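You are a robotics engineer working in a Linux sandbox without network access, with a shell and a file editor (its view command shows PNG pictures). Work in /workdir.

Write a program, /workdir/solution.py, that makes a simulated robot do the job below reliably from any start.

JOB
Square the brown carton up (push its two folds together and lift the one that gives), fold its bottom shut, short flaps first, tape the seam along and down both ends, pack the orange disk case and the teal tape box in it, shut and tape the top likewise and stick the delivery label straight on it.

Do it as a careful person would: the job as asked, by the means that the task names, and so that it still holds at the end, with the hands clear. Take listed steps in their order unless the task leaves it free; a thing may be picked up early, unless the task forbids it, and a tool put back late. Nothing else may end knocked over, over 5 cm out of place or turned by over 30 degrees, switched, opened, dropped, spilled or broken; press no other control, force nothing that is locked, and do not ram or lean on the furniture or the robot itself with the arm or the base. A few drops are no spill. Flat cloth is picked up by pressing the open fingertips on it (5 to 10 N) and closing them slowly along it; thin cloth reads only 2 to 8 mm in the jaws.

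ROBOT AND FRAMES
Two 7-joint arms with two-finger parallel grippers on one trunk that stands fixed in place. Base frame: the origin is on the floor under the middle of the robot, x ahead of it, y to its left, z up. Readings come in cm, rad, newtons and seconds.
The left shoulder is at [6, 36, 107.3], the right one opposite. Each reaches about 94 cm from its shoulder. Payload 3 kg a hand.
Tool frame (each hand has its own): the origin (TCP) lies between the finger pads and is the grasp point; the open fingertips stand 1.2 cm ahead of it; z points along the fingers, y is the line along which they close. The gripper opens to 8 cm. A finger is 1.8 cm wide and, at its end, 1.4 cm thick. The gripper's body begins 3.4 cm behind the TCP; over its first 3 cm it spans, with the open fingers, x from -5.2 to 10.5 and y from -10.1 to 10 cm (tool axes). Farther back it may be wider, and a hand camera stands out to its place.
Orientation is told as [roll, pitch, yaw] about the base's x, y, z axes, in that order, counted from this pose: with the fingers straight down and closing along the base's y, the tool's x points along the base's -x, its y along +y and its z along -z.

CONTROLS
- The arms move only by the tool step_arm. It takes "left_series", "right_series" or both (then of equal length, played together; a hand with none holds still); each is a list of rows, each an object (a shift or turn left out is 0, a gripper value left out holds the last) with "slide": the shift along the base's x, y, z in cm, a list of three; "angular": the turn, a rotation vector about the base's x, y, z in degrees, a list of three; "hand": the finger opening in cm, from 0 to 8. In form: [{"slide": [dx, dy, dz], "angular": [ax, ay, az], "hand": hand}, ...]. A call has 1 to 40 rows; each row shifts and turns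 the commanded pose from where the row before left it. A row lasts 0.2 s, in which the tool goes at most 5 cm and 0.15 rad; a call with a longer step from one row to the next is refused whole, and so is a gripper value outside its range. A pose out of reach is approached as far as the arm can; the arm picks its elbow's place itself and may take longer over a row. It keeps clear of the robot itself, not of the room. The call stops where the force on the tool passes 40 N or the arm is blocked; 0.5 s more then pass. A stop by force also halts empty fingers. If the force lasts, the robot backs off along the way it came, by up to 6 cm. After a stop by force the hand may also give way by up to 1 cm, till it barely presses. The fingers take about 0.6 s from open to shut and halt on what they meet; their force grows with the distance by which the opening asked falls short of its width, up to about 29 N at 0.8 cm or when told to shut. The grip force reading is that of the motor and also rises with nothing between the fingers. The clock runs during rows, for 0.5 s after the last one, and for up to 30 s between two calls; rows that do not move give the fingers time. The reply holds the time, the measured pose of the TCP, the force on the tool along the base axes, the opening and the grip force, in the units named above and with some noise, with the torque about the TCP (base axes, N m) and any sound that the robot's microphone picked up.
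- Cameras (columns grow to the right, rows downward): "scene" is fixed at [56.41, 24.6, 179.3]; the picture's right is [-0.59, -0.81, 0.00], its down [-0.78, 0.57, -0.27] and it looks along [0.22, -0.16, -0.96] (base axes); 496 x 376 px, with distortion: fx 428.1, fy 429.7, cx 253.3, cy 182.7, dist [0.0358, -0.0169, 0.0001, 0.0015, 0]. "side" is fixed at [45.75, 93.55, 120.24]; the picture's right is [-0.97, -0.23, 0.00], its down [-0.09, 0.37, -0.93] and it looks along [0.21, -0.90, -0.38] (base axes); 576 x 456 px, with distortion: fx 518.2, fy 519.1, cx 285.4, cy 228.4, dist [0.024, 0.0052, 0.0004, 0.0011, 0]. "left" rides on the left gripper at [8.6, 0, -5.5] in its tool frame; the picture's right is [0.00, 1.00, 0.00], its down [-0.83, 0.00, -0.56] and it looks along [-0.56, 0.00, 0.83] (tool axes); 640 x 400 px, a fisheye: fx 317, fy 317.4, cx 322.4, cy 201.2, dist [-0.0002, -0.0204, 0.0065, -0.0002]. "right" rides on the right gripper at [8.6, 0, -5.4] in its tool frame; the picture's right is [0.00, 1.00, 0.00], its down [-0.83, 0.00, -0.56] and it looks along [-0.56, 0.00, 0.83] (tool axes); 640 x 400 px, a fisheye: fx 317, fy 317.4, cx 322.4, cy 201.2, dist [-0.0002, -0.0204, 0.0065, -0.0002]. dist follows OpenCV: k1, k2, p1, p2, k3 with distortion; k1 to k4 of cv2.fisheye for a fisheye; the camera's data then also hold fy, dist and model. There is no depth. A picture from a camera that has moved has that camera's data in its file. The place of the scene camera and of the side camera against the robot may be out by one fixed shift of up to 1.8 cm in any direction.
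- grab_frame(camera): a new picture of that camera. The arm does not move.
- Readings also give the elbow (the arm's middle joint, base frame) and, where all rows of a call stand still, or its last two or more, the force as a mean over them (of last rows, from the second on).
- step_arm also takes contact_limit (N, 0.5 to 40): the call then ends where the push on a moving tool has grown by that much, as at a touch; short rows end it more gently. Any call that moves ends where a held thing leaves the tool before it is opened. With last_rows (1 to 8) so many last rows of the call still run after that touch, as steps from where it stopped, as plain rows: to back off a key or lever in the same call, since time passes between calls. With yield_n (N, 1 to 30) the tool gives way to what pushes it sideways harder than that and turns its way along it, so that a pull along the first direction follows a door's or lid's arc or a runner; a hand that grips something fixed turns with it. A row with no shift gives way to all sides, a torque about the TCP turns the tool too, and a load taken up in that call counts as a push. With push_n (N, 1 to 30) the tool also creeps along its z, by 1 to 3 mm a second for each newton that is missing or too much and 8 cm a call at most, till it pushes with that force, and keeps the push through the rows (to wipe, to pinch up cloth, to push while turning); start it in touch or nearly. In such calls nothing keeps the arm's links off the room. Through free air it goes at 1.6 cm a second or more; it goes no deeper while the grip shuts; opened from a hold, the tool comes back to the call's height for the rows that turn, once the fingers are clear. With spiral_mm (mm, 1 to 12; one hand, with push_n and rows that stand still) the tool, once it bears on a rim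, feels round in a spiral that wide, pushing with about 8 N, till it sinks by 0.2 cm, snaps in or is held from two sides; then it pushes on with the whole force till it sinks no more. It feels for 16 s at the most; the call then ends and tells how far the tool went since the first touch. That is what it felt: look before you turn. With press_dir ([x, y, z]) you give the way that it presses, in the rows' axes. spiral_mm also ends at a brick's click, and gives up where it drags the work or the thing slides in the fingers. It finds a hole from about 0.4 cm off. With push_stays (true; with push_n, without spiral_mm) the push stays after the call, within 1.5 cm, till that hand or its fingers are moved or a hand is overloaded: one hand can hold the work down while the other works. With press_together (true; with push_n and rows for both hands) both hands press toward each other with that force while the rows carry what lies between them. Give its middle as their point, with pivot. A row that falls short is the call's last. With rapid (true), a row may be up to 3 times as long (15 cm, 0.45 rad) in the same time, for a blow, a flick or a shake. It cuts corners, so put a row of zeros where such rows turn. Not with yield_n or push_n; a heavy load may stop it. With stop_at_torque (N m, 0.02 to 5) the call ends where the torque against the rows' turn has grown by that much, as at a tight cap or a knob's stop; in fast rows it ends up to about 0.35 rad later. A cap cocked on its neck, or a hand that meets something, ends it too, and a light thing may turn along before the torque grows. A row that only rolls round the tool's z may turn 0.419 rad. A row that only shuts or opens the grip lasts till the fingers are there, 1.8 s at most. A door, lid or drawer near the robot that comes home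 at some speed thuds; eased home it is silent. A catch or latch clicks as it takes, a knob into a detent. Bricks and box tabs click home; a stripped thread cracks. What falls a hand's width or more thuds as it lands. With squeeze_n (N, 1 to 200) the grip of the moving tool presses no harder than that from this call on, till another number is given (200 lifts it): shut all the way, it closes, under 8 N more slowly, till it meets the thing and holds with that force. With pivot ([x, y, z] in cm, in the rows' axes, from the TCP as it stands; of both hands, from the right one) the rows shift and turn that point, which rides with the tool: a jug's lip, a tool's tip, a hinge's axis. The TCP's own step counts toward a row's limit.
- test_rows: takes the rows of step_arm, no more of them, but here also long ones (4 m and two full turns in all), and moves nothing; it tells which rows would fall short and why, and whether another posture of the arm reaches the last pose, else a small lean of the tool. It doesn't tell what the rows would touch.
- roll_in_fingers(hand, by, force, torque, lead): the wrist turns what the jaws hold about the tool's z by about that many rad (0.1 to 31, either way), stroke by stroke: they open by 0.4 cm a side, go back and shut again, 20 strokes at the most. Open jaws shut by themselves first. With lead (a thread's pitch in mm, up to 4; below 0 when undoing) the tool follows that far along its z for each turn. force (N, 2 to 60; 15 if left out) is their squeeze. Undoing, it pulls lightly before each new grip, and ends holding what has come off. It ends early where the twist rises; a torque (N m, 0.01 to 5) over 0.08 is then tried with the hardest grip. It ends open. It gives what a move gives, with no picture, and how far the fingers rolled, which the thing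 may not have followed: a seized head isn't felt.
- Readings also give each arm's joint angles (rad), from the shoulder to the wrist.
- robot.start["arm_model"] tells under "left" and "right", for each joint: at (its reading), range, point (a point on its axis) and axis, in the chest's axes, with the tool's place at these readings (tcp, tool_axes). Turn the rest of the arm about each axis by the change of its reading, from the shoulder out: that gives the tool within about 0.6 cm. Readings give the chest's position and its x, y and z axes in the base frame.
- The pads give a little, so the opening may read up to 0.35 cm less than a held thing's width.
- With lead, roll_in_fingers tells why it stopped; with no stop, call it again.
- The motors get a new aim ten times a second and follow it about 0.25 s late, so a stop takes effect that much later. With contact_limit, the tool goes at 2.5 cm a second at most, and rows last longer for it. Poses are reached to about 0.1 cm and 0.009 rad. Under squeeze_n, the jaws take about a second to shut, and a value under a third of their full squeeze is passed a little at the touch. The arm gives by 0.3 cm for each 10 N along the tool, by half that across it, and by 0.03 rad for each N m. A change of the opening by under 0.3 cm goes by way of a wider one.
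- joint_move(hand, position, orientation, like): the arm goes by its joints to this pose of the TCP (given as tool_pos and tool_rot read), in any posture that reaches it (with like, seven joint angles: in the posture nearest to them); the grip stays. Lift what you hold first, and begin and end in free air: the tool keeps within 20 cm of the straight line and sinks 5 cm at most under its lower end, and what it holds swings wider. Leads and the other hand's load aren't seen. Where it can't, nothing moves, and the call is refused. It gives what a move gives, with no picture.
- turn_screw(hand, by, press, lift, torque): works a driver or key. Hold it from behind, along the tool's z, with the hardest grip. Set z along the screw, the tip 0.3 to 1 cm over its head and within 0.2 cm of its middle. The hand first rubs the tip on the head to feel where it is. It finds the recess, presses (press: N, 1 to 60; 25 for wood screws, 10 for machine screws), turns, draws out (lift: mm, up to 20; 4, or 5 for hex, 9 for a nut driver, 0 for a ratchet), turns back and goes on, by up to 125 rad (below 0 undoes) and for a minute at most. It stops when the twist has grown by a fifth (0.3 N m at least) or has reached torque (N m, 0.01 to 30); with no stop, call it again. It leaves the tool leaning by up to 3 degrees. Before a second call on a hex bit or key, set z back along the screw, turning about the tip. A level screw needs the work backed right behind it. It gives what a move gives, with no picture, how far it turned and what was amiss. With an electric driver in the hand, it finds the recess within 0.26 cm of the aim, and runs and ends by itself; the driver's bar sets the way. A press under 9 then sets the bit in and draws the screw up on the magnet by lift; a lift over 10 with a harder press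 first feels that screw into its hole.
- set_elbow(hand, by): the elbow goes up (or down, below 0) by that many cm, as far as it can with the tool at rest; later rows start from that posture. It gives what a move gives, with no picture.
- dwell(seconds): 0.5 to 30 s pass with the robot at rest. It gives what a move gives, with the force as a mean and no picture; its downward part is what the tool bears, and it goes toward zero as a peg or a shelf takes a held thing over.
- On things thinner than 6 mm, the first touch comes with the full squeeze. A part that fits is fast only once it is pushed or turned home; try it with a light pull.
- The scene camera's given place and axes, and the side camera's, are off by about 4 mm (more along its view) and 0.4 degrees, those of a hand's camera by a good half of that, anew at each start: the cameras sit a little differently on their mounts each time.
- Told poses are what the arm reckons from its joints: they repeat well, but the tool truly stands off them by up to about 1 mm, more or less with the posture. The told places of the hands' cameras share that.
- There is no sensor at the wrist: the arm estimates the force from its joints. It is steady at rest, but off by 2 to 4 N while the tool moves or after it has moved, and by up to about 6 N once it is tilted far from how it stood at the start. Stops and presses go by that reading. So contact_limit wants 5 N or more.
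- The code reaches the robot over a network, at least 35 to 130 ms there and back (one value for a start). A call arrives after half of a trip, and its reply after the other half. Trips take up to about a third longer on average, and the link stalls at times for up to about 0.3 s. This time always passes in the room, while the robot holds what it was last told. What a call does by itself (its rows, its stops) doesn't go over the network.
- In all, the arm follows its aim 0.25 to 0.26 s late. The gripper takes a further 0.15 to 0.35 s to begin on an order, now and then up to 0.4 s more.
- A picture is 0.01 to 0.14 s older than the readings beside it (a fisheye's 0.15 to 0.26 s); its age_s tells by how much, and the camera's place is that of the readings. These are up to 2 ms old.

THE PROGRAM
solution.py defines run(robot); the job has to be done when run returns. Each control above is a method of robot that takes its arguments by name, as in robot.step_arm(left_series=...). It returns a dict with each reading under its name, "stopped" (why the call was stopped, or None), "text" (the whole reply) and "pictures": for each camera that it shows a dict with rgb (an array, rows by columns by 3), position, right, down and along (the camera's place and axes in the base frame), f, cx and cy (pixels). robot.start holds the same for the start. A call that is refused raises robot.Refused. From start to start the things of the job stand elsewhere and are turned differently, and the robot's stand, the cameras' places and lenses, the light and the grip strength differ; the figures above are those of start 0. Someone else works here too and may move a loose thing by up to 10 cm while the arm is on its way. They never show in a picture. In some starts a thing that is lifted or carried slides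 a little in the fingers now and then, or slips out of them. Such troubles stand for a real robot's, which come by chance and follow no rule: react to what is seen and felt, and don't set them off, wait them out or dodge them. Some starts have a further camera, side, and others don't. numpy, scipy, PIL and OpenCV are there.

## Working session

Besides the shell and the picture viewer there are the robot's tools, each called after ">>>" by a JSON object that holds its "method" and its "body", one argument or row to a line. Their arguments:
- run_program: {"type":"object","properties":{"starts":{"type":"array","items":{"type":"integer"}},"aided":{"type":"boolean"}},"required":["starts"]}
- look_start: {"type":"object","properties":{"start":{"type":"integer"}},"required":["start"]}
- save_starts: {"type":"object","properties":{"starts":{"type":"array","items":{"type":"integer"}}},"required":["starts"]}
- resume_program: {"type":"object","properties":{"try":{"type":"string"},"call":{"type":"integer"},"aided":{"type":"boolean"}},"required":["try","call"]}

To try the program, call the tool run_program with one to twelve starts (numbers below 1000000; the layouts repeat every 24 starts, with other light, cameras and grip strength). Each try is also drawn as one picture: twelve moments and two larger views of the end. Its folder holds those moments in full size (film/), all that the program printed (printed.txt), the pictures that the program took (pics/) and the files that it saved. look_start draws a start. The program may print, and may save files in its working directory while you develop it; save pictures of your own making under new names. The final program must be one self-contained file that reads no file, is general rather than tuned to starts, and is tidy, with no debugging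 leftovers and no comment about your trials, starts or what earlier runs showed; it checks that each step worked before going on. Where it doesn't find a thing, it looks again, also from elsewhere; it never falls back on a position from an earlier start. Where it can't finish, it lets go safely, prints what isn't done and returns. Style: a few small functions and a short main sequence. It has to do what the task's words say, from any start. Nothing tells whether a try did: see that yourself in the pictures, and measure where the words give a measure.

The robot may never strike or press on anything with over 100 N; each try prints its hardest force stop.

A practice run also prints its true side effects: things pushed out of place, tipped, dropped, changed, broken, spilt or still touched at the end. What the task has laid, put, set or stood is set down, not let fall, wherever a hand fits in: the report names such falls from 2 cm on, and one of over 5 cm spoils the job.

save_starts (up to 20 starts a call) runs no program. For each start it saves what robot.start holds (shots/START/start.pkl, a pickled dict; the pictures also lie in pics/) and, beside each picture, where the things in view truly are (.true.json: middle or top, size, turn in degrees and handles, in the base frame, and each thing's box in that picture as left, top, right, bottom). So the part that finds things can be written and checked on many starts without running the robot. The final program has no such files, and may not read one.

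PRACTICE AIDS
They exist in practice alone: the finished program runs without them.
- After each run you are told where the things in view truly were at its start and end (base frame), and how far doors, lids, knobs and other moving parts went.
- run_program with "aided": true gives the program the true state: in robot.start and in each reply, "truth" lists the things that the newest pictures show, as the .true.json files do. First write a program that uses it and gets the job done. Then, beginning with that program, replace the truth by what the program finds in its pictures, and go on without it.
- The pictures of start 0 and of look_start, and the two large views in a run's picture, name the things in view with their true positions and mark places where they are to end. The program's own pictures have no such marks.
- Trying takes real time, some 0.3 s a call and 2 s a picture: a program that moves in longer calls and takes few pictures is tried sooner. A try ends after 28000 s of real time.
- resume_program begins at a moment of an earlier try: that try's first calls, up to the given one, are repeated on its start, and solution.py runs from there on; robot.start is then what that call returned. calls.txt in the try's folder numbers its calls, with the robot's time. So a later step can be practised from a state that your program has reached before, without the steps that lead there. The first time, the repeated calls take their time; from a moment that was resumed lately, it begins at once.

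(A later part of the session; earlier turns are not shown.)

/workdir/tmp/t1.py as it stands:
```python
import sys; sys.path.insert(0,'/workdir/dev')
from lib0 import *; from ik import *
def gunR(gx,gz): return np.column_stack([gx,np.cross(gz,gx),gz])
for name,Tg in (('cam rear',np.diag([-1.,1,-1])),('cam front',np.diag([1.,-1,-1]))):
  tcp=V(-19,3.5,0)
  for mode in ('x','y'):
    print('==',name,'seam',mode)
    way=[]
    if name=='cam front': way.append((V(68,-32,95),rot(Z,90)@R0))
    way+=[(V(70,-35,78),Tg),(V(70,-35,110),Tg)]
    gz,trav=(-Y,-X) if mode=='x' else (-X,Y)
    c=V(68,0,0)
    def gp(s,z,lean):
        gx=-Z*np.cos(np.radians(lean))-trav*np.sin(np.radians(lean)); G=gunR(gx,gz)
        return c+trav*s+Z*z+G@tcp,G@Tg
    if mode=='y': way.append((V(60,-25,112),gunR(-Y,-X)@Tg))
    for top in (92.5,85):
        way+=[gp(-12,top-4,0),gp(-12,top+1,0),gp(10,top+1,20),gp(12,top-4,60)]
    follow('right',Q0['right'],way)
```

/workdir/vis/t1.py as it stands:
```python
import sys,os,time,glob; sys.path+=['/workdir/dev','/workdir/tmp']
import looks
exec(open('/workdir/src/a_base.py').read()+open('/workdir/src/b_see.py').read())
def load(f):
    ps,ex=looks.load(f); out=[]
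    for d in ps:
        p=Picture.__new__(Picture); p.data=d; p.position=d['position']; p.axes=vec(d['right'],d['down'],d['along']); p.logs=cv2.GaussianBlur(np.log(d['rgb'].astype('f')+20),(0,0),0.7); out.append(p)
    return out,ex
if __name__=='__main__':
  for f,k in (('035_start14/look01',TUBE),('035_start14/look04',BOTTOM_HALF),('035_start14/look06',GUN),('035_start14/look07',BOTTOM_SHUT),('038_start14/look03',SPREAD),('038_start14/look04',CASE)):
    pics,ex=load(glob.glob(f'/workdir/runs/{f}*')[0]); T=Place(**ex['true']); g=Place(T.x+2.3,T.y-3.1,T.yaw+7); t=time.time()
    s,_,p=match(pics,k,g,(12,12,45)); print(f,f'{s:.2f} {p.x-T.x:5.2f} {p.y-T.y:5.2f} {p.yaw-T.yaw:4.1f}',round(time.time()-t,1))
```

```bash
cd /workdir; cat vis/ends.py; cat tmp/ed.py; sed -n 1,200p runs/048_start45/moves.txt | grep -n "hold_shut" | cut -c1-260; grep -n "hold_shut" runs/048_start45/moves.txt | cut -c1-300
```

```text
import sys; sys.path+=['/workdir/vis']
from t1 import *
ims=[]
for f in sys.argv[1:]:
    pics,ex=load(f); box=Place(**ex['found']); top=ex['top']
    for p in pics:
        sg=np.sign(p.position[0]-box.x)
        g=lattice(sg*10.85,np.arange(-8,8,.08),top-np.arange(-.5,10.5,.08))[0].transpose(1,0,2)
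        pts=vec(box.x,box.y,75)+g@rot(Z,box.yaw).T
        c=p.colours((pts-p.position)@p.axes.T); im=np.clip((np.exp(c)-20)*1.5,0,255).astype('u1')[...,::-1].copy()
        r=c[...,0]-c[...,2]; d=r[:,88:112].mean(1)-np.r_[r[:,30:50].T,r[:,150:170].T].mean(0)
        print(f[5:],'far' if sg>0 else 'near',' '.join(f'{v:.2f}' for v in d[12:110:6]))
        for k in range(0,11): cv2.line(im,(0,int((k+.5)/.08)),(14 if k%5==0 else 6,int((k+.5)/.08)),(255,255,255))
        cv2.putText(im,f[5:].replace('start','').replace('.pkl','')+(' far' if sg>0 else ' near'),(3,132),0,.4,(0,255,255)); ims.append(im)
looks.sheet('tmp/o.png',ims,6,1)
def sub(f,a,b):
    f='/workdir/src/'+{'a':'a_base','b':'b_see','c':'c_steps','d':'d_main','z':'z_dev'}.get(f,f)+'.py'
    s=open(f).read(); assert s.count(a)==1,(f,a,s.count(a)); open(f,'w').write(s.replace(a,b))
import re
def repl(f,name,new):
    f='/workdir/src/'+{'a':'a_base','b':'b_see','c':'c_steps','d':'d_main','z':'z_dev'}[f]+'.py'; s=open(f).read()
    m=re.search(rf'^def {name}\(.*?(?=^\n\n\S|\Z)',s,re.S|re.M); new=new.lstrip('\n')
    open(f,'w').write(s[:m.start()]+new+s[m.end()+(0 if new else 2):])
95:#129 hold_shut:623 t284.8 | l p[57.4 -7.95 99.06] F[-0.9 0.1 1.3] o8.0 g0 | r p[68.07 -37.91 89.95] F[2.2 -1.0 -2.6] o2.18 g32  
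96:#130 hold_shut:626 t286.2 | l p[57.39 -7.94 97.89] F[-0.8 0.5 2.9] o7.41 g0 | r p[68.06 -37.93 89.95] F[1.4 -0.6 -2.7] o2.18 g32  
97:#131 hold_shut:626 t287.9 | l p[57.42 -7.91 97.24] F[-1.9 0.0 5.3] o5.93 g0 | r p[68.06 -37.93 89.95] F[0.8 0.2 -2.8] o2.18 g32  
98:#132 hold_shut:626 t289.2 | l p[57.42 -7.87 96.33] F[0.3 0.8 7.5] o4.8 g0 | r p[68.06 -37.92 89.95] F[0.5 0.7 -2.7] o2.18 g32  
99:#133 hold_shut:626 t290.8 | l p[57.43 -7.95 95.16] F[-0.8 0.9 9.8] o3.98 g0 | r p[68.06 -37.93 89.95] F[-0.8 0.8 -2.8] o2.18 g32  
100:#134 hold_shut:627 t292.5 | l p[57.42 -8.02 93.75] F[0.8 -0.3 14.5] o3.9 g0 | r p[68.05 -37.93 89.96] F[0.3 -0.7 -1.9] o2.18 g32  
95:#129 hold_shut:623 t284.8 | l p[57.4 -7.95 99.06] F[-0.9 0.1 1.3] o8.0 g0 | r p[68.07 -37.91 89.95] F[2.2 -1.0 -2.6] o2.18 g32  
96:#130 hold_shut:626 t286.2 | l p[57.39 -7.94 97.89] F[-0.8 0.5 2.9] o7.41 g0 | r p[68.06 -37.93 89.95] F[1.4 -0.6 -2.7] o2.18 g32  
97:#131 hold_shut:626 t287.9 | l p[57.42 -7.91 97.24] F[-1.9 0.0 5.3] o5.93 g0 | r p[68.06 -37.93 89.95] F[0.8 0.2 -2.8] o2.18 g32  
98:#132 hold_shut:626 t289.2 | l p[57.42 -7.87 96.33] F[0.3 0.8 7.5] o4.8 g0 | r p[68.06 -37.92 89.95] F[0.5 0.7 -2.7] o2.18 g32  
99:#133 hold_shut:626 t290.8 | l p[57.43 -7.95 95.16] F[-0.8 0.9 9.8] o3.98 g0 | r p[68.06 -37.93 89.95] F[-0.8 0.8 -2.8] o2.18 g32  
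100:#134 hold_shut:627 t292.5 | l p[57.42 -8.02 93.75] F[0.8 -0.3 14.5] o3.9 g0 | r p[68.05 -37.93 89.96] F[0.3 -0.7 -1.9] o2.18 g32  
224:#295 hold_shut:623 t625.6 | l p[57.64 -7.98 91.79] F[-1.5 -0.7 4.5] o8.0 g0 | r p[68.36 -38.0 90.08] F[3.1 -0.8 -2.9] o2.18 g32  
225:#296 hold_shut:626 t627.0 | l p[57.61 -8.13 90.62] F[-3.5 -1.7 6.8] o7.33 g0 | r p[68.36 -38.02 90.08] F[3.0 -0.8 -2.1] o2.18 g32  
226:#297 hold_shut:626 t628.1 | l p[57.58 -8.06 89.8] F[-1.5 -1.3 5.6] o6.01 g0 | r p[68.36 -38.03 90.08] F[2.3 -0.5 -2.2] o2.18 g32  
227:#298 hold_shut:626 t629.5 | l p[57.61 -8.2 88.85] F[-0.3 -2.7 8.3] o4.76 g0 | r p[68.36 -38.03 90.07] F[0.8 0.1 -3.8] o2.18 g32  
228:#299 hold_shut:626 t631.1 | l p[57.68 -8.14 87.93] F[-3.1 -0.8 13.8] o3.98 g0 | r p[68.35 -38.03 90.09] F[1.1 -0.3 -3.3] o2.18 g32  
229:#300 hold_shut:627 t633.1 | l p[57.82 -8.03 87.76] F[-2.3 -0.5 7.0] o4.37 g0 | r p[68.36 -38.03 90.09] F[1.6 -0.3 -2.7] o2.18 g32  stopped in row 6 (left hand): the force on the tool passed its limit at 40 N (the readings are from after the 
256:#336 hold_shut:623 t710.1 | l p[57.15 -7.38 91.65] F[-0.8 0.6 1.6] o7.96 g0 | r p[67.86 -37.31 89.99] F[1.4 0.2 -1.9] o2.18 g32  
257:#337 hold_shut:626 t711.4 | l p[57.12 -7.42 90.53] F[-1.4 0.3 4.8] o7.37 g0 | r p[67.85 -37.33 89.99] F[1.2 -0.3 -2.0] o2.18 g32  
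258:#338 hold_shut:626 t713.1 | l p[57.13 -7.39 89.89] F[-1.4 -0.4 5.4] o6.01 g0 | r p[67.85 -37.32 89.99] F[1.2 0.1 -1.8] o2.18 g32  
259:#339 hold_shut:626 t714.5 | l p[57.15 -7.32 88.91] F[0.3 -0.2 9.2] o4.76 g0 | r p[67.85 -37.32 89.99] F[1.3 0.7 -3.5] o2.18 g32  
260:#340 hold_shut:626 t716.0 | l p[57.16 -7.41 87.79] F[-0.1 -0.2 10.9] o3.94 g0 | r p[67.85 -37.33 90.0] F[2.0 1.0 -2.0] o2.18 g32  
261:#341 hold_shut:627 t717.8 | l p[57.15 -7.42 86.35] F[-1.5 -0.7 14.7] o3.86 g0 | r p[67.84 -37.33 90.0] F[2.1 1.5 -2.2] o2.18 g32  
```

```bash
cd /workdir; cat runs/048_start45/looks.txt | tail -22 | cut -c1-200; echo; sed -n 205,232p runs/048_start45/moves.txt | cut -c1-200; ls runs/048_start45 runs/048_start45/film; for d in runs/048_start* runs/045_start*; do echo -n "$d "; grep -E "TOP_AJAR" $d/looks.txt | grep '#' | head -1 | cut -c1-170; done
```

```text
33 #263 IN 67.6 -6.7 -7 s0.36 e 2.3 -0.1 -6 z 5.0
34 #272 TOP_HALF 65.2 -7.7 -1 s0.62 e -0.0 -0.3 -1 z 5.00 th 87.4 Kb=90 fb=90 lb=95 rb=93 Kt=-48 ft=-45 lt=100 rt=98
      SPREAD 65.1 -7.7 -0 s0.51 
35 #281 TOP_AJAR 65.3 -8.0 -0 s0.57 e 0.1 -0.4 0 z 5.00 th 87.4 Kb=90 fb=90 lb=95 rb=93 Kt=35 ft=36 lt=100 rt=98
      TOP_HALF 65.2 -8.0 -0 s0.47 
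36 #288 GUN 73.3 -50.3 1 s0.46 e -0.1 -0.7 -0 z 2.9
37 #291 GUN 73.3 -50.2 2 s0.63 e -0.1 -0.6 1 z 2.9
38 #312 TOP_SHUT 65.4 -5.9 -8 s0.51 e -0.0 -0.3 1 z 5.00 th 87.4 Kb=90 fb=90 lb=95 rb=93 Kt=35 ft=36 lt=100 rt=98
      TOP_AJAR 65.6 -5.9 -8 s0.59 
39 #322 TOP_AJAR 64.9 -7.3 1 s0.56 e -0.0 -0.3 1 z 5.00 th 87.4 Kb=90 fb=90 lb=95 rb=93 Kt=35 ft=36 lt=100 rt=98
      TOP_AJAR 64.9 -7.3 -0 s0.56 
40 #329 GUN 73.3 -50.6 0 s0.46 e -0.2 -0.7 -1 z 2.9
41 #332 GUN 73.3 -50.3 0 s0.66 e -0.2 -0.4 -1 z 2.9
42 #365 TOP_SHUT 65.2 -7.4 1 s0.45 e -0.1 -0.3 -0 z 5.01 th 87.4 Kb=90 fb=90 lb=94 rb=93 Kt=90 ft=90 lt=100 rt=98
      TOP_AJAR 65.2 -7.4 1 s0.46 
   tail 1 True
   tail -1 True
43 #379 LABEL 89.6 13.8 -29 s0.64 e -0.1 0.1 -0 z 7.5
44 #383 LABEL 89.7 13.8 -29 s0.61 e -0.0 0.1 -0 z 7.5
45 #426 TOP_SHUT 65.4 -8.0 0 s0.49 e -0.0 -0.9 -1 z 5.00 th 87.4 Kb=90 fb=90 lb=94 rb=93 Kt=90 ft=90 lt=100 rt=98
      TOP_SHUT 65.4 -8.0 0 s0.49 
46 #430 STUCK_LABEL 65.3 -4.0 1 s0.44 e -0.0 -0.1 0 z 10.0

#267 fold_short_flaps:598 t576.8 | l p[52.51 3.05 100.47] F[0.8 0.4 1.5] o8.0 g0 | r p[77.71 -18.28 101.71] F[3.3 -0.9 1.5] o8.0 g0  
#268 take_pictures:387 t579.1 | l p[55.02 6.34 108.98] F[-0.5 -1.2 2.2] o8.0 g0 | r p[55.17 -21.67 108.99] F[2.5 1.1 2.4] o8.0 g0  
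#269 take_pictures:388 t580.2 | l p[55.01 6.34 108.98] F[-2.0 -0.1 1.9] o8.0 g0 | r p[55.19 -21.66 109.0] F[1.4 0.5 2.2] o8.0 g0  
#273 fold_long_flaps:612 t586.8 | l p[65.43 10.31 89.51] F[3.2 -0.4 3.9] o7.02 g0 | r p[64.86 -25.67 89.47] F[1.4 -0.3 -0.2] o6.98 g0  
#274 fold_long_flaps:613 t591.2 | l p[65.3 -4.32 86.86] F[1.3 3.9 8.2] o7.02 g0 | r p[65.13 -11.15 86.81] F[3.8 -3.7 6.8] o7.02 g0  
#275 fold_long_flaps:614 t592.6 | l p[65.27 -1.3 91.09] F[2.0 -1.0 3.2] o7.02 g0 | r p[64.99 -14.05 91.04] F[3.9 0.8 -0.2] o6.98 g0  
#276 fold_long_flaps:615 t594.0 | l p[65.4 10.24 98.54] F[2.2 -1.6 3.8] o7.02 g0 | r p[64.82 -25.69 98.55] F[3.9 -0.2 -1.5] o6.98 g0  
#277 take_pictures:387 t596.9 | l p[54.94 6.38 109.11] F[-0.2 0.3 1.2] o8.0 g0 | r p[54.85 -21.85 109.08] F[2.1 0.8 1.7] o8.0 g0  
#278 take_pictures:388 t598.0 | l p[54.99 6.41 109.07] F[-0.3 0.1 2.1] o8.0 g0 | r p[54.92 -21.83 109.04] F[2.7 1.0 1.2] o8.0 g0  
#282 make_room:183 t603.5 | l p[52.02 30.02 109.0] F[-0.5 -0.2 1.1] o8.0 g0 | r p[54.91 -21.8 109.03] F[2.2 -0.2 0.0] o8.0 g0  
#283 take_pictures:387 t606.4 | l p[51.98 30.01 109.0] F[-0.1 -0.4 1.8] o8.0 g0 | r p[69.49 -57.88 99.0] F[2.9 -0.1 0.3] o8.0 g0  
#284 take_pictures:388 t607.5 | l p[52.0 29.99 109.0] F[-1.3 0.4 1.7] o8.0 g0 | r p[69.51 -57.86 99.03] F[1.9 -0.8 2.3] o8.0 g0  
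#286 take_pictures:387 t610.0 | l p[51.99 29.97 109.01] F[-0.9 -0.2 1.4] o8.0 g0 | r p[67.92 -49.11 94.99] F[2.0 -0.3 1.6] o8.0 g0  
#287 take_pictures:388 t611.1 | l p[52.0 29.98 109.0] F[-1.2 -0.4 1.3] o8.0 g0 | r p[67.92 -49.12 94.99] F[1.6 -0.8 2.2] o8.0 g0  
#289 take:469 t614.2 | l p[52.03 29.99 108.99] F[-1.0 -0.3 2.2] o8.0 g0 | r p[74.25 -50.32 83.09] F[2.3 0.5 1.0] o8.0 g0  
#290 last_look:404 t615.2 | l p[52.03 29.99 108.98] F[-1.3 0.0 2.0] o8.0 g0 | r p[74.25 -50.32 83.1] F[2.3 0.4 1.0] o8.0 g0  
#292 take:471 t618.4 | l p[52.03 29.98 108.99] F[-0.5 -0.3 2.0] o8.0 g0 | r p[74.44 -50.23 78.25] F[0.9 -0.2 0.7] o8.0 g0  
#293 take:472 t619.9 | l p[52.03 29.98 108.99] F[-0.6 -0.5 1.5] o8.0 g0 | r p[74.43 -50.23 78.24] F[-0.4 0.6 1.3] o2.18 g32  
#294 tape_seam:693 t622.5 | l p[52.02 29.98 108.98] F[-0.7 -0.2 2.2] o8.0 g0 | r p[68.36 -38.03 90.04] F[2.4 -0.9 -3.6] o2.18 g32  
#295 hold_shut:623 t625.6 | l p[57.64 -7.98 91.79] F[-1.5 -0.7 4.5] o8.0 g0 | r p[68.36 -38.0 90.08] F[3.1 -0.8 -2.9] o2.18 g32  
#296 hold_shut:626 t627.0 | l p[57.61 -8.13 90.62] F[-3.5 -1.7 6.8] o7.33 g0 | r p[68.36 -38.02 90.08] F[3.0 -0.8 -2.1] o2.18 g32  
#297 hold_shut:626 t628.1 | l p[57.58 -8.06 89.8] F[-1.5 -1.3 5.6] o6.01 g0 | r p[68.36 -38.03 90.08] F[2.3 -0.5 -2.2] o2.18 g32  
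#298 hold_shut:626 t629.5 | l p[57.61 -8.2 88.85] F[-0.3 -2.7 8.3] o4.76 g0 | r p[68.36 -38.03 90.07] F[0.8 0.1 -3.8] o2.18 g32  
#299 hold_shut:626 t631.1 | l p[57.68 -8.14 87.93] F[-3.1 -0.8 13.8] o3.98 g0 | r p[68.35 -38.03 90.09] F[1.1 -0.3 -3.3] o2.18 g32  
#300 hold_shut:627 t633.1 | l p[57.82 -8.03 87.76] F[-2.3 -0.5 7.0] o4.37 g0 | r p[68.36 -38.03 90.09] F[1.6 -0.3 -2.7] o2.18 g32  stopped in row 6 (left hand): the force on the tool passed its limit 
#301 back_off:493 t635.7 | l p[57.79 -8.05 87.72] F[-1.1 -0.1 8.5] o4.06 g0 | r p[68.31 -38.07 104.06] F[2.1 0.7 -3.9] o2.18 g32  
#302 back_off:493 t638.2 | l p[57.76 -8.0 101.52] F[-0.3 0.5 -0.2] o4.06 g0 | r p[68.34 -38.07 104.05] F[1.7 0.1 -3.5] o2.18 g32  
#303 put_back:481 t640.9 | l p[57.77 -8.0 101.49] F[-1.2 0.5 1.0] o4.06 g0 | r p[74.33 -50.32 90.09] F[1.5 1.7 -3.1] o2.18 g32  
runs/048_start45:
calls.txt
ends1.pkl
ends2.pkl
ends3.pkl
ends4.pkl
film
film.png
look01_FLAT.pkl
look02_GUN.pkl
look03_CASE.pkl
look04_TAPE_BOX.pkl
look05_TAPE_BOX.pkl
look06_TAPE_BOX.pkl
look07_CASE.pkl
look08_CASE.pkl
look09_FLAT.pkl
look10_FLAT.pkl
look11_TUBE.pkl
look12_STOOD.pkl
look13_BOTTOM_HALF.pkl
look14_BOTTOM_HALF.pkl
look15_BOTTOM_AJAR.pkl
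look16_GUN.pkl
look17_GUN.pkl
look18_BOTTOM_SHUT.pkl
look19_OPEN.pkl
look20_SPREAD.pkl
look21_CASE.pkl
look22_TAPE_BOX.pkl
look23_TAPE_BOX.pkl
look24_CASE.pkl
look25_CASE.pkl
look26_SPREAD.pkl
look27_IN.pkl
look28_TAPE_BOX.pkl
look29_TAPE_BOX.pkl
look30_TAPE_BOX.pkl
look31_TAPE_BOX.pkl
look32_SPREAD.pkl
look33_IN.pkl
look34_TOP_HALF.pkl
look35_TOP_AJAR.pkl
look36_GUN.pkl
look37_GUN.pkl
look38_TOP_SHUT.pkl
look39_TOP_AJAR.pkl
look40_GUN.pkl
look41_GUN.pkl
look42_TOP_SHUT.pkl
look43_LABEL.pkl
look44_LABEL.pkl
look45_TOP_SHUT.pkl
look46_STUCK_LABEL.pkl
looks.txt
moves.txt
pics
printed.txt
solution.py
texts.txt

runs/048_start45/film:
00_0s.png
01_61s.png
02_103s.png
03_183s.png
04_232s.png
05_307s.png
06_410s.png
07_511s.png
08_600s.png
09_724s.png
10_832s.png
11_911s.png
runs/048_start24 35 #281 TOP_AJAR 64.5 2.3 0 s0.62 e -0.2 -0.0 -0 z 5.00 th 87.4 Kb=90 fb=90 lb=95 rb=95 Kt=38 ft=36 lt=100 rt=99
runs/048_start35 47 #354 TOP_AJAR 63.1 -9.8 -0 s0.57 e 0.0 -0.1 -1 z 5.00 th 87.4 Kb=90 fb=90 lb=90 rb=90 Kt=36 ft=36 lt=100 rt=98
runs/048_start37 34 #274 TOP_AJAR 64.8 -3.0 -0 s0.61 e 0.1 0.0 -0 z 5.00 th 87.4 Kb=90 fb=90 lb=90 rb=95 Kt=37 ft=35 lt=99 rt=98
runs/048_start38 35 #281 TOP_AJAR 65.1 -7.3 1 s0.62 e 0.1 -0.1 0 z 5.00 th 87.4 Kb=90 fb=90 lb=90 Kt=36 ft=36 lt=101 rt=97
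runs/048_start39 35 #280 TOP_AJAR 64.2 -7.6 -2 s0.58 e -0.0 -0.3 -1 z 5.00 th 87.4 Kb=90 fb=90 lb=94 rb=94 Kt=34 ft=36 lt=98 rt=98
runs/048_start40 34 #270 TOP_AJAR 65.2 -3.5 -2 s0.62 e 0.1 -0.4 -0 z 5.00 th 87.4 Kb=90 fb=90 rb=95 Kt=36 ft=37 lt=100 rt=97
runs/048_start41 34 #270 TOP_AJAR 65.3 -7.4 0 s0.62 e 0.0 -0.2 0 z 5.00 th 87.4 Kb=90 fb=90 lb=90 rb=94 Kt=36 ft=36 lt=98 rt=98
runs/048_start42 35 #281 TOP_AJAR 67.0 -5.2 -6 s0.60 e 0.1 -0.3 -0 z 5.00 th 87.4 Kb=90 fb=90 lb=90 rb=95 Kt=37 ft=35 lt=101 rt=98
runs/048_start44 34 #270 TOP_AJAR 65.4 -7.2 -1 s0.61 e 0.1 -0.1 -1 z 5.00 th 87.4 Kb=90 fb=90 lb=90 rb=94 Kt=38 ft=36 lt=100 rt=96
runs/048_start45 35 #281 TOP_AJAR 65.3 -8.0 -0 s0.57 e 0.1 -0.4 0 z 5.00 th 87.4 Kb=90 fb=90 lb=95 rb=93 Kt=35 ft=36 lt=100 rt=98
runs/048_start46 35 #280 TOP_AJAR 64.8 -6.9 -2 s0.60 e 0.1 0.1 0 z 5.00 th 87.4 Kb=90 fb=90 lb=90 rb=94 Kt=37 ft=38 lt=100 rt=97
runs/048_start47 39 #322 TOP_AJAR 65.3 -7.2 -2 s0.62 e 0.0 -0.0 -0 z 5.00 th 87.4 Kb=90 fb=90 lb=90 rb=94 Kt=37 ft=36 lt=98 rt=98
runs/045_start25 28 #248 TOP_AJAR 64.9 -0.1 3 s0.60 e -0.3 -0.2 -0 z 5.00 th 87.4 Kb=90 fb=90 lb=94 rb=90 Kt=36 ft=36 lt=95 rt=102
runs/045_start26 28 #247 TOP_AJAR 64.6 -7.3 -0 s0.61 e -0.1 -0.1 0 z 5.00 th 87.4 Kb=90 fb=90 lb=95 rb=95 Kt=36 ft=37 lt=98 rt=100
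runs/045_start27 29 #259 TOP_AJAR 65.0 -7.1 -3 s0.60 e 0.0 0.0 -0 z 5.00 th 87.4 Kb=90 fb=90 lb=90 rb=93 Kt=36 ft=36 lt=99 rt=97
runs/045_start28 33 #280 TOP_AJAR 64.8 -7.7 -0 s0.61 e 0.0 -0.4 -0 z 4.99 th 87.4 Kb=90 fb=90 lb=90 rb=94 Kt=38 ft=35 lt=100 rt=97
runs/045_start29 29 #260 TOP_AJAR 65.3 -7.1 -1 s0.62 e 0.1 -0.0 -0 z 5.00 th 87.4 Kb=90 fb=90 lb=90 rb=95 Kt=37 ft=37 lt=99 rt=98
runs/045_start30 31 #268 TOP_AJAR 64.5 -7.0 1 s0.59 e -0.0 0.1 0 z 5.01 th 87.4 Kb=90 fb=90 lb=90 rb=95 Kt=36 ft=37 lt=101 rt=97
runs/045_start31 28 #248 TOP_AJAR 66.2 -4.2 -6 s0.58 e -0.1 0.0 -0 z 5.00 th 87.4 Kb=90 fb=90 lb=90 rb=95 Kt=37 ft=35 lt=100 rt=96
runs/045_start32 28 #247 TOP_AJAR 64.9 -7.1 -1 s0.59 e 0.0 0.0 -1 z 5.00 th 87.4 Kb=90 fb=90 lb=90 rb=95 Kt=36 ft=35 lt=100 rt=98
runs/045_start33 28 #247 TOP_AJAR 64.9 -7.1 -1 s0.61 e -0.1 0.1 -1 z 5.00 th 87.4 Kb=90 fb=90 lb=93 rb=94 Kt=36 ft=36 lt=98 rt=98
runs/045_start34 28 #247 TOP_AJAR 64.9 -7.3 -1 s0.60 e -0.1 0.0 -0 z 5.00 th 87.4 Kb=90 fb=90 lb=90 rb=95 Kt=36 ft=36 lt=101 rt=98
runs/045_start36 28 #247 TOP_AJAR 64.8 -7.0 -1 s0.60 e -0.1 0.1 -0 z 5.00 th 87.4 Kb=90 fb=90 lb=90 rb=94 Kt=36 ft=36 lt=100 rt=98
runs/045_start43 28 #246 TOP_AJAR 64.5 0.1 -1 s0.59 e -0.1 -0.3 -0 z 5.00 th 87.4 Kb=90 fb=90 lb=95 rb=96 Kt=36 ft=36 lt=100 rt=97
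```

```bash
cd /workdir; sed -n 88,135p runs/048_start47/moves.txt | cut -c1-220; sed -n 14,32p runs/048_start47/looks.txt | cut -c1-200
```

```text
#120 take_pictures:388 t254.4 | l p[51.96 29.97 108.95] F[2.3 0.7 0.7] o7.99 g0 | r p[60.91 -49.8 94.93] F[0.8 -1.3 0.2] o8.0 g0  
#122 take:469 t256.8 | l p[51.97 29.97 108.95] F[0.7 0.2 1.9] o7.99 g0 | r p[67.01 -50.73 83.06] F[0.5 1.1 0.6] o8.0 g0  
#123 last_look:404 t257.8 | l p[51.96 29.97 108.95] F[0.0 -0.7 1.5] o7.99 g0 | r p[66.99 -50.72 83.06] F[0.3 1.5 0.6] o8.0 g0  
#125 take:471 t260.7 | l p[51.95 29.97 108.95] F[0.8 0.1 2.8] o7.99 g0 | r p[67.01 -50.72 78.12] F[-0.4 0.4 0.7] o8.0 g0  
#126 take:472 t262.2 | l p[51.96 29.97 108.95] F[1.3 0.6 2.5] o7.99 g0 | r p[67.0 -50.72 78.12] F[0.0 0.3 0.6] o2.18 g42  
#127 tape_seam:693 t264.7 | l p[51.96 29.99 108.94] F[0.2 -0.7 1.7] o7.99 g0 | r p[68.04 -37.29 89.98] F[-0.4 0.4 -3.6] o2.18 g42  
#128 hold_shut:623 t267.9 | l p[57.27 -7.42 99.03] F[-1.5 0.0 3.2] o7.99 g0 | r p[67.99 -37.29 89.95] F[0.1 0.2 -4.5] o2.18 g42  
#129 hold_shut:626 t269.3 | l p[57.29 -7.34 97.89] F[-0.2 -0.9 2.3] o7.42 g0 | r p[68.01 -37.3 89.94] F[0.0 1.1 -4.7] o2.18 g42  
#130 hold_shut:626 t270.4 | l p[57.28 -7.33 97.21] F[-0.1 0.4 4.8] o5.81 g0 | r p[67.99 -37.32 89.95] F[-0.1 0.6 -4.1] o2.18 g42  
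#131 hold_shut:626 t271.8 | l p[57.32 -7.37 96.29] F[1.1 0.0 9.3] o4.81 g0 | r p[67.99 -37.31 89.95] F[0.3 0.5 -4.0] o2.18 g42  
#132 hold_shut:626 t273.3 | l p[57.31 -7.42 95.12] F[-0.9 -1.2 10.5] o3.98 g0 | r p[67.99 -37.32 89.95] F[1.2 -0.1 -4.2] o2.18 g42  
#133 hold_shut:627 t275.1 | l p[57.33 -7.48 93.73] F[-1.2 -0.5 13.2] o3.94 g0 | r p[67.97 -37.31 89.97] F[1.7 -0.4 -4.3] o2.18 g42  
#134 run_tape:665 t281.4 | l p[57.33 -7.43 93.73] F[1.3 1.9 14.8] o3.95 g0 | r p[81.6 -7.51 106.06] F[2.3 1.1 0.9] o2.21 g42  
#135 run_tape:666 t284.4 | l p[57.32 -7.44 93.73] F[1.6 1.5 14.3] o3.95 g0 | r p[78.24 -7.57 109.04] F[2.1 2.2 -3.2] o2.18 g42  
#136 run_tape:668 t287.1 | l p[57.32 -7.44 93.73] F[2.0 1.5 14.6] o3.96 g0 | r p[78.72 -7.54 111.91] F[3.3 2.8 -3.5] o2.18 g42  
#137 run_tape:669 t291.5 | l p[57.32 -7.44 93.73] F[1.3 1.3 14.1] o3.96 g0 | r p[78.69 -7.54 109.95] F[1.9 1.3 -1.2] o2.18 g42  
#138 back_off:493 t292.4 | l p[57.32 -7.45 93.73] F[0.7 2.2 14.5] o3.96 g0 | r p[78.7 -7.54 112.98] F[2.9 1.4 -3.8] o2.18 g42  
#139 back_off:493 t294.9 | l p[57.29 -7.31 106.92] F[-0.1 2.2 1.3] o4.01 g0 | r p[78.73 -7.54 112.98] F[0.6 1.7 -2.7] o2.18 g42  
#140 put_back:481 t300.9 | l p[57.28 -7.32 106.95] F[-0.9 -0.2 2.5] o4.01 g0 | r p[66.81 -50.9 89.96] F[-0.7 0.9 -0.3] o2.18 g42  
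#141 put_back:483 t302.5 | l p[57.28 -7.32 106.93] F[-0.4 0.8 3.5] o4.01 g0 | r p[66.8 -50.91 80.41] F[0.1 1.8 0.1] o2.18 g42  
#142 put_back:484 t303.6 | l p[57.29 -7.33 106.93] F[0.4 1.1 3.2] o4.01 g0 | r p[66.83 -50.97 80.1] F[0.6 0.9 -0.5] o0.0 g32  stopped in row 3 (right hand): the held thing left the tool; the commanded pose is now the mea
#143 put_back:485 t304.7 | l p[57.27 -7.32 106.94] F[-0.1 0.5 3.9] o4.01 g0 | r p[66.82 -50.97 80.09] F[0.2 0.9 -0.3] o3.5 g0  
#144 put_back:486 t306.9 | l p[57.29 -7.32 106.93] F[-1.0 -0.5 3.6] o4.01 g0 | r p[66.81 -50.91 94.02] F[0.4 -0.6 -1.0] o3.5 g0  
#145 take_pictures:387 t309.6 | l p[54.84 6.85 109.0] F[-0.5 0.7 2.0] o8.0 g0 | r p[54.82 -21.37 109.0] F[0.7 -0.9 0.5] o7.98 g0  
#146 take_pictures:388 t310.6 | l p[54.89 6.79 109.08] F[-0.9 -0.7 1.0] o8.0 g0 | r p[54.84 -21.35 108.98] F[0.0 -0.3 0.5] o7.98 g0  
#150 make_room:183 t316.2 | l p[51.99 30.01 108.96] F[2.0 0.4 0.7] o8.0 g0 | r p[54.85 -21.36 108.98] F[0.6 -0.1 0.3] o7.98 g0  
#151 take_pictures:387 t319.3 | l p[51.97 30.0 108.94] F[1.5 -1.1 1.9] o8.0 g0 | r p[62.65 -58.52 98.93] F[-0.8 -1.0 0.5] o7.98 g0  
#152 take_pictures:388 t320.3 | l p[51.97 30.0 108.94] F[1.6 -0.9 1.9] o8.0 g0 | r p[62.66 -58.5 98.95] F[-1.1 -1.1 0.5] o7.98 g0  
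#154 take_pictures:387 t322.9 | l p[51.97 30.02 108.93] F[1.5 -1.1 3.0] o8.0 g0 | r p[60.95 -49.78 95.06] F[0.6 -0.3 -0.2] o7.98 g0  
#155 take_pictures:388 t324.0 | l p[51.96 30.0 108.94] F[1.8 -1.1 3.5] o8.0 g0 | r p[60.95 -49.8 95.06] F[0.5 -0.8 -0.5] o7.98 g0  
#157 make_room:183 t325.5 | l p[51.96 30.0 108.94] F[1.8 -1.3 3.3] o8.0 g0 | r p[60.95 -49.8 95.05] F[0.7 -0.7 -0.7] o7.98 g0  
#158 take_pictures:387 t327.8 | l p[51.95 30.0 108.94] F[0.9 0.6 3.5] o8.0 g0 | r p[75.68 -60.79 99.05] F[-0.5 0.5 0.5] o7.98 g0  
#159 take_pictures:388 t328.9 | l p[51.97 29.99 108.94] F[0.9 -0.4 3.4] o8.0 g0 | r p[75.68 -60.81 99.02] F[0.0 0.6 0.0] o7.98 g0  
#161 take_pictures:387 t331.3 | l p[51.96 30.01 108.94] F[1.3 -0.3 1.8] o8.0 g0 | r p[73.93 -52.0 95.04] F[0.6 -0.4 -0.5] o7.98 g0  
#162 take_pictures:388 t332.4 | l p[51.97 29.99 108.94] F[1.3 -0.4 1.5] o8.0 g0 | r p[73.95 -51.99 95.04] F[0.2 -0.6 -0.6] o7.98 g0  
#164 take:469 t334.8 | l p[51.95 30.03 108.94] F[-0.3 -0.1 1.8] o8.0 g0 | r p[79.93 -51.99 83.11] F[0.6 -0.3 1.8] o7.98 g0  
#165 last_look:404 t335.9 | l p[51.96 30.01 108.94] F[-1.1 -0.3 1.8] o8.0 g0 | r p[79.91 -52.02 83.09] F[0.5 -0.2 0.8] o7.98 g0  
#167 take:471 t338.8 | l p[51.96 30.0 108.94] F[1.3 -0.3 2.0] o8.0 g0 | r p[79.78 -52.0 78.1] F[1.6 1.1 0.8] o7.98 g0  
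#168 take:472 t340.3 | l p[51.96 30.0 108.94] F[1.2 -0.8 1.9] o8.0 g0 | r p[79.77 -52.01 78.07] F[0.8 0.7 -0.2] o2.18 g42  
#169 tape_seam:693 t343.1 | l p[51.97 30.02 108.93] F[-0.2 0.8 1.2] o8.0 g0 | r p[67.4 -37.25 89.88] F[1.2 0.1 -2.9] o2.18 g42  
#170 hold_shut:623 t347.1 | l p[56.61 -7.41 99.07] F[1.5 -2.1 2.4] o8.0 g0 | r p[67.45 -37.25 89.93] F[0.4 0.4 -3.0] o2.18 g42  
#171 hold_shut:626 t348.4 | l p[56.71 -7.42 97.76] F[1.1 -1.1 3.1] o7.4 g0 | r p[67.45 -37.24 89.93] F[0.0 0.7 -3.1] o2.18 g42  
#172 hold_shut:626 t349.6 | l p[56.74 -7.44 97.09] F[0.7 0.2 6.1] o6.0 g0 | r p[67.44 -37.24 89.94] F[0.2 0.2 -3.1] o2.18 g42  
#173 hold_shut:626 t350.9 | l p[56.7 -7.42 96.14] F[0.3 0.5 4.0] o4.8 g0 | r p[67.42 -37.25 89.91] F[0.0 0.1 -3.1] o2.18 g42  
#174 hold_shut:626 t352.4 | l p[56.71 -7.41 94.95] F[2.6 1.2 6.7] o3.98 g0 | r p[67.43 -37.25 89.9] F[0.2 -0.6 -3.0] o2.18 g42  
#175 hold_shut:627 t354.2 | l p[56.73 -7.49 93.71] F[-1.2 0.6 15.5] o3.94 g0 | r p[67.4 -37.24 89.92] F[0.5 -0.3 -3.8] o2.18 g42  
#176 run_tape:665 t360.6 | l p[56.74 -7.5 93.71] F[0.6 1.3 15.1] o3.95 g0 | r p[80.98 -7.05 105.87] F[0.1 2.3 -2.1] o2.18 g42  
#177 run_tape:666 t363.5 | l p[56.61 -7.56 93.73] F[-2.7 1.8 17.0] o3.95 g0 | r p[77.82 -7.22 109.17] F[6.3 0.8 -4.2] o2.29 g43 rip, rip 
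10 #61 FLAT 65.6 -15.1 -2 s0.37 e 0.0 0.2 -0 z 0.62 th 2.0 
11 #73 TUBE 65.9 -7.3 -2 s0.58 e 0.1 0.1 -0 z 7.87 th 92.2 
      FLAT 67.2 -25.6 8 s0.09 
12 #83 STOOD 64.8 -6.9 -91 s0.74 e 0.0 0.0 0 z 12.40 th 91.1 
      TUBE 64.2 -7.0 -0 s0.38 
13 #92 BOTTOM_HALF 64.7 -6.8 -92 s0.71 e 0.0 0.0 0 z 12.40 th 88.8 lb=96 rb=98
      STOOD 64.7 -6.9 -92 s0.67 
14 #105 BOTTOM_HALF 65.1 -7.1 0 s0.65 e 0.1 -0.0 -0 z 12.40 th 87.4 lb=96 rb=98
      BOTTOM_HALF 59.6 -4.8 -90 s0.41 
15 #114 BOTTOM_AJAR 65.0 -7.3 0 s0.66 e 0.1 0.0 -0 z 12.40 th 87.4 Kb=42 fb=42 lb=96 rb=98
      BOTTOM_HALF 65.0 -7.3 -0 s0.55 
16 #121 GUN 66.0 -50.7 -1 s0.65 e 0.1 -0.4 0 z 2.9
17 #124 GUN 65.9 -50.7 -1 s0.66 e 0.0 -0.4 0 z 2.9
18 #149 BOTTOM_SHUT 64.4 -7.2 1 s0.58 e -0.1 0.0 -0 z 12.40 th 87.5 Kb=53 fb=53 lb=96 rb=98
      BOTTOM_AJAR 64.5 -7.2 1 s0.64 
19 #156 GUN 78.9 -51.8 -17 s0.61 e -0.0 -0.4 0 z 2.9
20 #163 GUN 78.8 -51.7 -17 s0.65 e -0.1 -0.3 -0 z 2.9
21 #166 GUN 78.9 -51.8 -17 s0.66 e -0.0 -0.4 -0 z 2.9
22 #200 BOTTOM_SHUT 65.0 -7.3 3 s0.62 e -0.0 -0.1 -0 z 12.40 th 87.4 Kb=90 fb=90 lb=96 rb=98
```

```bash
cd /workdir; grep GUN runs/048_start47/looks.txt | cut -c1-120; grep -E "put_back|run_tape|take:" runs/048_start47/moves.txt | cut -c1-230 | sed -n 1,60p; grep -E "^#(134|135|136|137|142) " -A3 runs/048_start47/texts.txt | cut -c1-900 | head -40
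```

```text
      GUN 65.6 -50.6 -0 s0.49 
2 #11 GUN 65.9 -50.7 -0 s0.65 e 0.0 -0.4 1 z 2.9
16 #121 GUN 66.0 -50.7 -1 s0.65 e 0.1 -0.4 0 z 2.9
17 #124 GUN 65.9 -50.7 -1 s0.66 e 0.0 -0.4 0 z 2.9
19 #156 GUN 78.9 -51.8 -17 s0.61 e -0.0 -0.4 0 z 2.9
20 #163 GUN 78.8 -51.7 -17 s0.65 e -0.1 -0.3 -0 z 2.9
21 #166 GUN 78.9 -51.8 -17 s0.66 e -0.0 -0.4 -0 z 2.9
40 #329 GUN 78.8 -51.7 -17 s0.64 e -0.2 -0.5 -0 z 2.9
41 #332 GUN 78.9 -51.7 -17 s0.67 e -0.1 -0.5 -0 z 2.9
#122 take:469 t256.8 | l p[51.97 29.97 108.95] F[0.7 0.2 1.9] o7.99 g0 | r p[67.01 -50.73 83.06] F[0.5 1.1 0.6] o8.0 g0  
#125 take:471 t260.7 | l p[51.95 29.97 108.95] F[0.8 0.1 2.8] o7.99 g0 | r p[67.01 -50.72 78.12] F[-0.4 0.4 0.7] o8.0 g0  
#126 take:472 t262.2 | l p[51.96 29.97 108.95] F[1.3 0.6 2.5] o7.99 g0 | r p[67.0 -50.72 78.12] F[0.0 0.3 0.6] o2.18 g42  
#134 run_tape:665 t281.4 | l p[57.33 -7.43 93.73] F[1.3 1.9 14.8] o3.95 g0 | r p[81.6 -7.51 106.06] F[2.3 1.1 0.9] o2.21 g42  
#135 run_tape:666 t284.4 | l p[57.32 -7.44 93.73] F[1.6 1.5 14.3] o3.95 g0 | r p[78.24 -7.57 109.04] F[2.1 2.2 -3.2] o2.18 g42  
#136 run_tape:668 t287.1 | l p[57.32 -7.44 93.73] F[2.0 1.5 14.6] o3.96 g0 | r p[78.72 -7.54 111.91] F[3.3 2.8 -3.5] o2.18 g42  
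#137 run_tape:669 t291.5 | l p[57.32 -7.44 93.73] F[1.3 1.3 14.1] o3.96 g0 | r p[78.69 -7.54 109.95] F[1.9 1.3 -1.2] o2.18 g42  
#140 put_back:481 t300.9 | l p[57.28 -7.32 106.95] F[-0.9 -0.2 2.5] o4.01 g0 | r p[66.81 -50.9 89.96] F[-0.7 0.9 -0.3] o2.18 g42  
#141 put_back:483 t302.5 | l p[57.28 -7.32 106.93] F[-0.4 0.8 3.5] o4.01 g0 | r p[66.8 -50.91 80.41] F[0.1 1.8 0.1] o2.18 g42  
#142 put_back:484 t303.6 | l p[57.29 -7.33 106.93] F[0.4 1.1 3.2] o4.01 g0 | r p[66.83 -50.97 80.1] F[0.6 0.9 -0.5] o0.0 g32  stopped in row 3 (right hand): the held thing left the tool; the commanded pose is now the measured one
#143 put_back:485 t304.7 | l p[57.27 -7.32 106.94] F[-0.1 0.5 3.9] o4.01 g0 | r p[66.82 -50.97 80.09] F[0.2 0.9 -0.3] o3.5 g0  
#144 put_back:486 t306.9 | l p[57.29 -7.32 106.93] F[-1.0 -0.5 3.6] o4.01 g0 | r p[66.81 -50.91 94.02] F[0.4 -0.6 -1.0] o3.5 g0  
#164 take:469 t334.8 | l p[51.95 30.03 108.94] F[-0.3 -0.1 1.8] o8.0 g0 | r p[79.93 -51.99 83.11] F[0.6 -0.3 1.8] o7.98 g0  
#167 take:471 t338.8 | l p[51.96 30.0 108.94] F[1.3 -0.3 2.0] o8.0 g0 | r p[79.78 -52.0 78.1] F[1.6 1.1 0.8] o7.98 g0  
#168 take:472 t340.3 | l p[51.96 30.0 108.94] F[1.2 -0.8 1.9] o8.0 g0 | r p[79.77 -52.01 78.07] F[0.8 0.7 -0.2] o2.18 g42  
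#176 run_tape:665 t360.6 | l p[56.74 -7.5 93.71] F[0.6 1.3 15.1] o3.95 g0 | r p[80.98 -7.05 105.87] F[0.1 2.3 -2.1] o2.18 g42  
#177 run_tape:666 t363.5 | l p[56.61 -7.56 93.73] F[-2.7 1.8 17.0] o3.95 g0 | r p[77.82 -7.22 109.17] F[6.3 0.8 -4.2] o2.29 g43 rip, rip 
#178 run_tape:668 t366.2 | l p[56.74 -7.53 93.7] F[-1.0 0.9 16.5] o3.96 g0 | r p[78.09 -7.14 111.86] F[0.6 0.6 -3.4] o2.18 g42  
#179 run_tape:669 t368.5 | l p[56.75 -7.52 93.73] F[1.9 0.7 4.2] o4.0 g0 | r p[78.06 -7.19 111.42] F[0.4 1.4 3.0] o2.18 g42 rip stopped in row 8 (right hand): the force on the tool changed by as much as was asked; the commanded po
#180 run_tape:672 t371.2 | l p[56.73 -7.53 93.73] F[1.2 0.0 3.1] o4.0 g0 | r p[72.48 -7.22 111.41] F[1.3 0.5 6.5] o2.18 g42 rip, rip 
#181 run_tape:673 t376.2 | l p[64.49 -1.49 95.82] F[0.8 2.5 6.0] o8.0 g0 | r p[72.46 -7.19 111.39] F[1.7 1.8 7.0] o2.18 g42  
#182 run_tape:674 t378.1 | l p[64.44 -1.53 93.89] F[-3.6 2.4 14.3] o8.0 g0 | r p[72.43 -7.2 111.37] F[0.7 1.7 6.6] o2.18 g42  
#183 run_tape:675 t385.1 | l p[64.43 -1.55 93.89] F[-4.4 1.6 15.8] o8.0 g0 | r p[48.33 -7.57 110.58] F[1.3 1.4 6.2] o2.18 g42 rip, rip, rip, rip 
#184 run_tape:676 t389.8 | l p[64.44 -1.56 93.89] F[-3.4 0.6 15.4] o8.0 g0 | r p[36.41 -7.81 101.48] F[0.3 2.7 -2.8] o2.18 g42  
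#185 run_tape:677 t391.4 | l p[64.67 -1.45 93.89] F[2.6 1.5 14.8] o7.99 g0 | r p[37.83 -7.72 101.41] F[-7.2 0.8 -3.0] o2.18 g42 rip 
#186 run_tape:679 t393.7 | l p[64.63 -1.47 93.88] F[1.6 2.0 14.1] o7.99 g0 | r p[38.07 -7.7 98.21] F[-6.7 2.6 -1.8] o2.18 g42 rip, rip 
#187 run_tape:682 t398.3 | l p[64.6 -1.48 93.89] F[0.4 2.8 13.1] o7.99 g0 | r p[43.72 -7.69 103.88] F[0.1 1.9 -4.9] o2.18 g42  
#188 run_tape:682 t399.8 | l p[64.6 -1.49 93.89] F[0.4 1.5 12.6] o7.99 g0 | r p[45.29 -7.66 104.8] F[-4.3 2.3 -2.3] o2.18 g42 snap 
#189 run_tape:685 t404.0 | l p[64.59 -1.5 93.89] F[-0.4 4.0 14.1] o7.99 g0 | r p[53.13 -29.53 122.5] F[-0.8 3.1 -3.0] o2.18 g42  
#190 run_tape:686 t406.7 | l p[64.26 6.98 107.87] F[-0.2 2.7 2.4] o8.0 g0 | r p[53.16 -29.5 122.53] F[0.0 1.9 -1.6] o2.18 g42  
#191 put_back:481 t412.2 | l p[64.29 6.96 107.83] F[-1.2 2.3 2.8] o8.0 g0 | r p[79.76 -51.87 90.03] F[-0.4 0.7 -3.6] o2.18 g42  
#192 put_back:483 t413.8 | l p[64.28 6.96 107.83] F[-0.5 0.7 4.5] o8.0 g0 | r p[79.76 -52.01 80.56] F[1.8 -0.6 -2.3] o2.18 g42  
#193 put_back:484 t415.7 | l p[64.28 6.96 107.83] F[-0.5 2.0 3.6] o8.0 g0 | r p[79.76 -51.96 78.07] F[0.9 0.3 1.7] o2.18 g42  
#194 put_back:485 t417.7 | l p[64.29 6.96 107.83] F[-0.3 2.5 3.5] o8.0 g0 | r p[79.67 -51.94 78.09] F[0.3 0.0 0.6] o5.69 g0  
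#195 put_back:486 t419.8 | l p[64.3 6.95 107.82] F[-0.7 2.4 3.6] o8.0 g0 | r p[79.7 -51.95 91.77] F[0.6 1.1 0.1] o5.69 g0  
#249 take:469 t516.7 | l p[59.84 23.56 82.84] F[2.2 2.0 3.0] o7.96 g0 | r p[51.94 -42.07 109.03] F[0.2 0.4 -0.2] o7.99 g0  
#252 take:471 t520.8 | l p[59.79 23.46 77.73] F[1.9 1.3 2.8] o7.96 g0 | r p[51.95 -42.07 109.02] F[-0.1 -0.3 0.4] o7.99 g0  
#253 take:472 t522.6 | l p[59.8 23.45 77.74] F[2.1 1.0 3.1] o5.5 g25 | r p[51.95 -42.07 109.02] F[-0.1 -0.5 0.4] o7.99 g0  
#286 take:469 t579.8 | l p[60.18 23.75 81.74] F[2.4 0.1 3.2] o7.99 g0 | r p[52.01 -42.1 109.03] F[0.1 0.2 -0.8] o7.99 g0  
#289 take:471 t583.8 | l p[60.17 23.73 76.75] F[2.7 1.0 2.7] o7.99 g0 | r p[52.03 -42.11 109.03] F[0.5 -0.1 -0.6] o7.99 g0  
#290 take:472 t585.7 | l p[60.18 23.73 76.75] F[3.7 0.2 2.2] o5.5 g24 | r p[52.03 -42.11 109.02] F[0.6 0.2 -0.5] o7.99 g0  
#330 take:469 t672.9 | l p[51.97 29.94 109.04] F[0.4 0.4 1.4] o7.96 g0 | r p[79.86 -51.94 83.13] F[-0.1 0.0 1.0] o8.0 g0  
#333 take:471 t677.8 | l p[51.97 29.94 109.04] F[-0.2 2.0 2.2] o7.96 g0 | r p[79.72 -52.06 77.89] F[-0.4 -0.1 1.8] o8.0 g0  
#334 take:472 t679.1 | l p[51.97 29.95 109.04] F[0.0 1.9 1.7] o7.96 g0 | r p[79.73 -52.05 77.93] F[-3.1 0.2 7.2] o2.18 g42  
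#342 run_tape:665 t700.1 | l p[57.61 -7.07 86.29] F[-1.4 -1.8 12.5] o3.97 g0 | r p[81.92 -7.94 98.54] F[1.0 1.2 -2.4] o2.18 g42  
#343 run_tape:666 t703.0 | l p[57.55 -7.1 86.27] F[-3.4 0.8 14.1] o3.97 g0 | r p[78.67 -8.0 101.82] F[7.3 1.6 -4.3] o2.3 g42 rip, rip 
#344 run_tape:668 t705.8 | l p[57.55 -7.11 86.28] F[-3.3 1.3 13.4] o3.98 g0 | r p[78.96 -7.94 104.55] F[0.6 2.3 -3.2] o2.18 g42  
#345 run_tape:669 t708.1 | l p[57.55 -7.08 86.3] F[-2.0 1.3 2.7] o4.01 g0 | r p[78.96 -7.9 104.05] F[0.8 2.2 2.0] o2.18 g42 rip stopped in row 9 (right hand): the force on the tool changed by as much as was asked; the commanded po
#346 run_tape:672 t710.9 | l p[57.53 -7.11 86.31] F[-2.5 1.1 2.3] o4.01 g0 | r p[73.38 -7.73 104.04] F[1.3 2.8 7.5] o2.18 g42 rip, rip 
#347 run_tape:673 t715.8 | l p[65.7 -1.47 88.43] F[-1.1 3.2 3.9] o8.0 g0 | r p[73.41 -7.71 104.02] F[2.1 0.9 10.1] o2.18 g42  
#348 run_tape:674 t717.8 | l p[65.64 -1.5 86.39] F[-4.0 2.5 14.6] o8.0 g0 | r p[73.37 -7.69 104.02] F[1.2 0.7 8.6] o2.18 g42  
#349 run_tape:675 t724.7 | l p[65.66 -1.51 86.39] F[-1.5 2.5 12.3] o8.0 g0 | r p[49.23 -6.77 103.12] F[1.0 1.8 10.0] o2.18 g42 rip, rip, rip, rip 
#350 run_tape:676 t729.4 | l p[65.68 -1.51 86.39] F[-2.9 2.4 13.1] o8.0 g0 | r p[37.2 -6.44 93.95] F[0.1 1.7 -2.0] o2.18 g42  
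#351 run_tape:677 t731.0 | l p[65.85 -1.45 86.41] F[3.7 1.1 12.7] o7.98 g0 | r p[38.6 -6.41 93.9] F[-8.7 1.3 -1.0] o2.18 g42 rip 
#352 run_tape:679 t733.3 | l p[65.83 -1.45 86.41] F[3.5 1.5 13.0] o7.98 g0 | r p[38.84 -6.48 90.65] F[-9.0 1.7 -0.4] o2.18 g42 rip, rip 
#353 run_tape:682 t737.9 | l p[65.8 -1.44 86.39] F[2.5 1.2 13.7] o7.99 g0 | r p[44.49 -6.73 96.31] F[-1.3 3.2 -0.9] o2.2 g42 snap, rip, snap, rip, snap, rip, snap, rip 
#354 run_tape:685 t742.0 | l p[65.79 -1.45 86.39] F[1.0 2.4 13.0] o7.99 g0 | r p[52.76 -28.94 114.96] F[-0.4 2.9 -2.0] o2.18 g42  
#355 run_tape:686 t744.5 | l p[65.98 6.99 100.41] F[-1.2 4.1 3.5] o8.0 g0 | r p[52.78 -28.91 114.99] F[-1.2 2.2 -1.7] o2.18 g42  
#356 put_back:481 t750.1 | l p[65.9 6.99 100.41] F[-0.4 3.8 2.8] o8.0 g0 | r p[79.73 -51.94 90.06] F[-1.1 1.1 -3.0] o2.18 g42  
#357 put_back:483 t751.6 | l p[65.92 7.0 100.4] F[-0.1 4.2 3.8] o8.0 g0 | r p[79.72 -51.9 80.48] F[0.5 1.0 -2.9] o2.18 g42  
#134 time_s: 281.4
left_tool_pos: [57.33, -7.43, 93.73]
left_tool_rot: [0.0, -0.267, 0.0]
left_contact_force: [1.3, 1.9, 14.8]
--
#135 time_s: 284.4
left_tool_pos: [57.32, -7.44, 93.73]
left_tool_rot: [0.0, -0.267, 0.0]
left_contact_force: [1.6, 1.5, 14.3]
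--
#136 time_s: 287.1
left_tool_pos: [57.32, -7.44, 93.73]
left_tool_rot: [0.0, -0.267, 0.0]
left_contact_force: [2.0, 1.5, 14.6]
--
#137 time_s: 291.5
left_tool_pos: [57.32, -7.44, 93.73]
left_tool_rot: [0.0, -0.267, 0.0]
left_contact_force: [1.3, 1.3, 14.1]
--
#142 time_s: 303.6
left_tool_pos: [57.29, -7.33, 106.93]
left_tool_rot: [0.003, -0.263, 0.0]
left_contact_force: [0.4, 1.1, 3.2]
```

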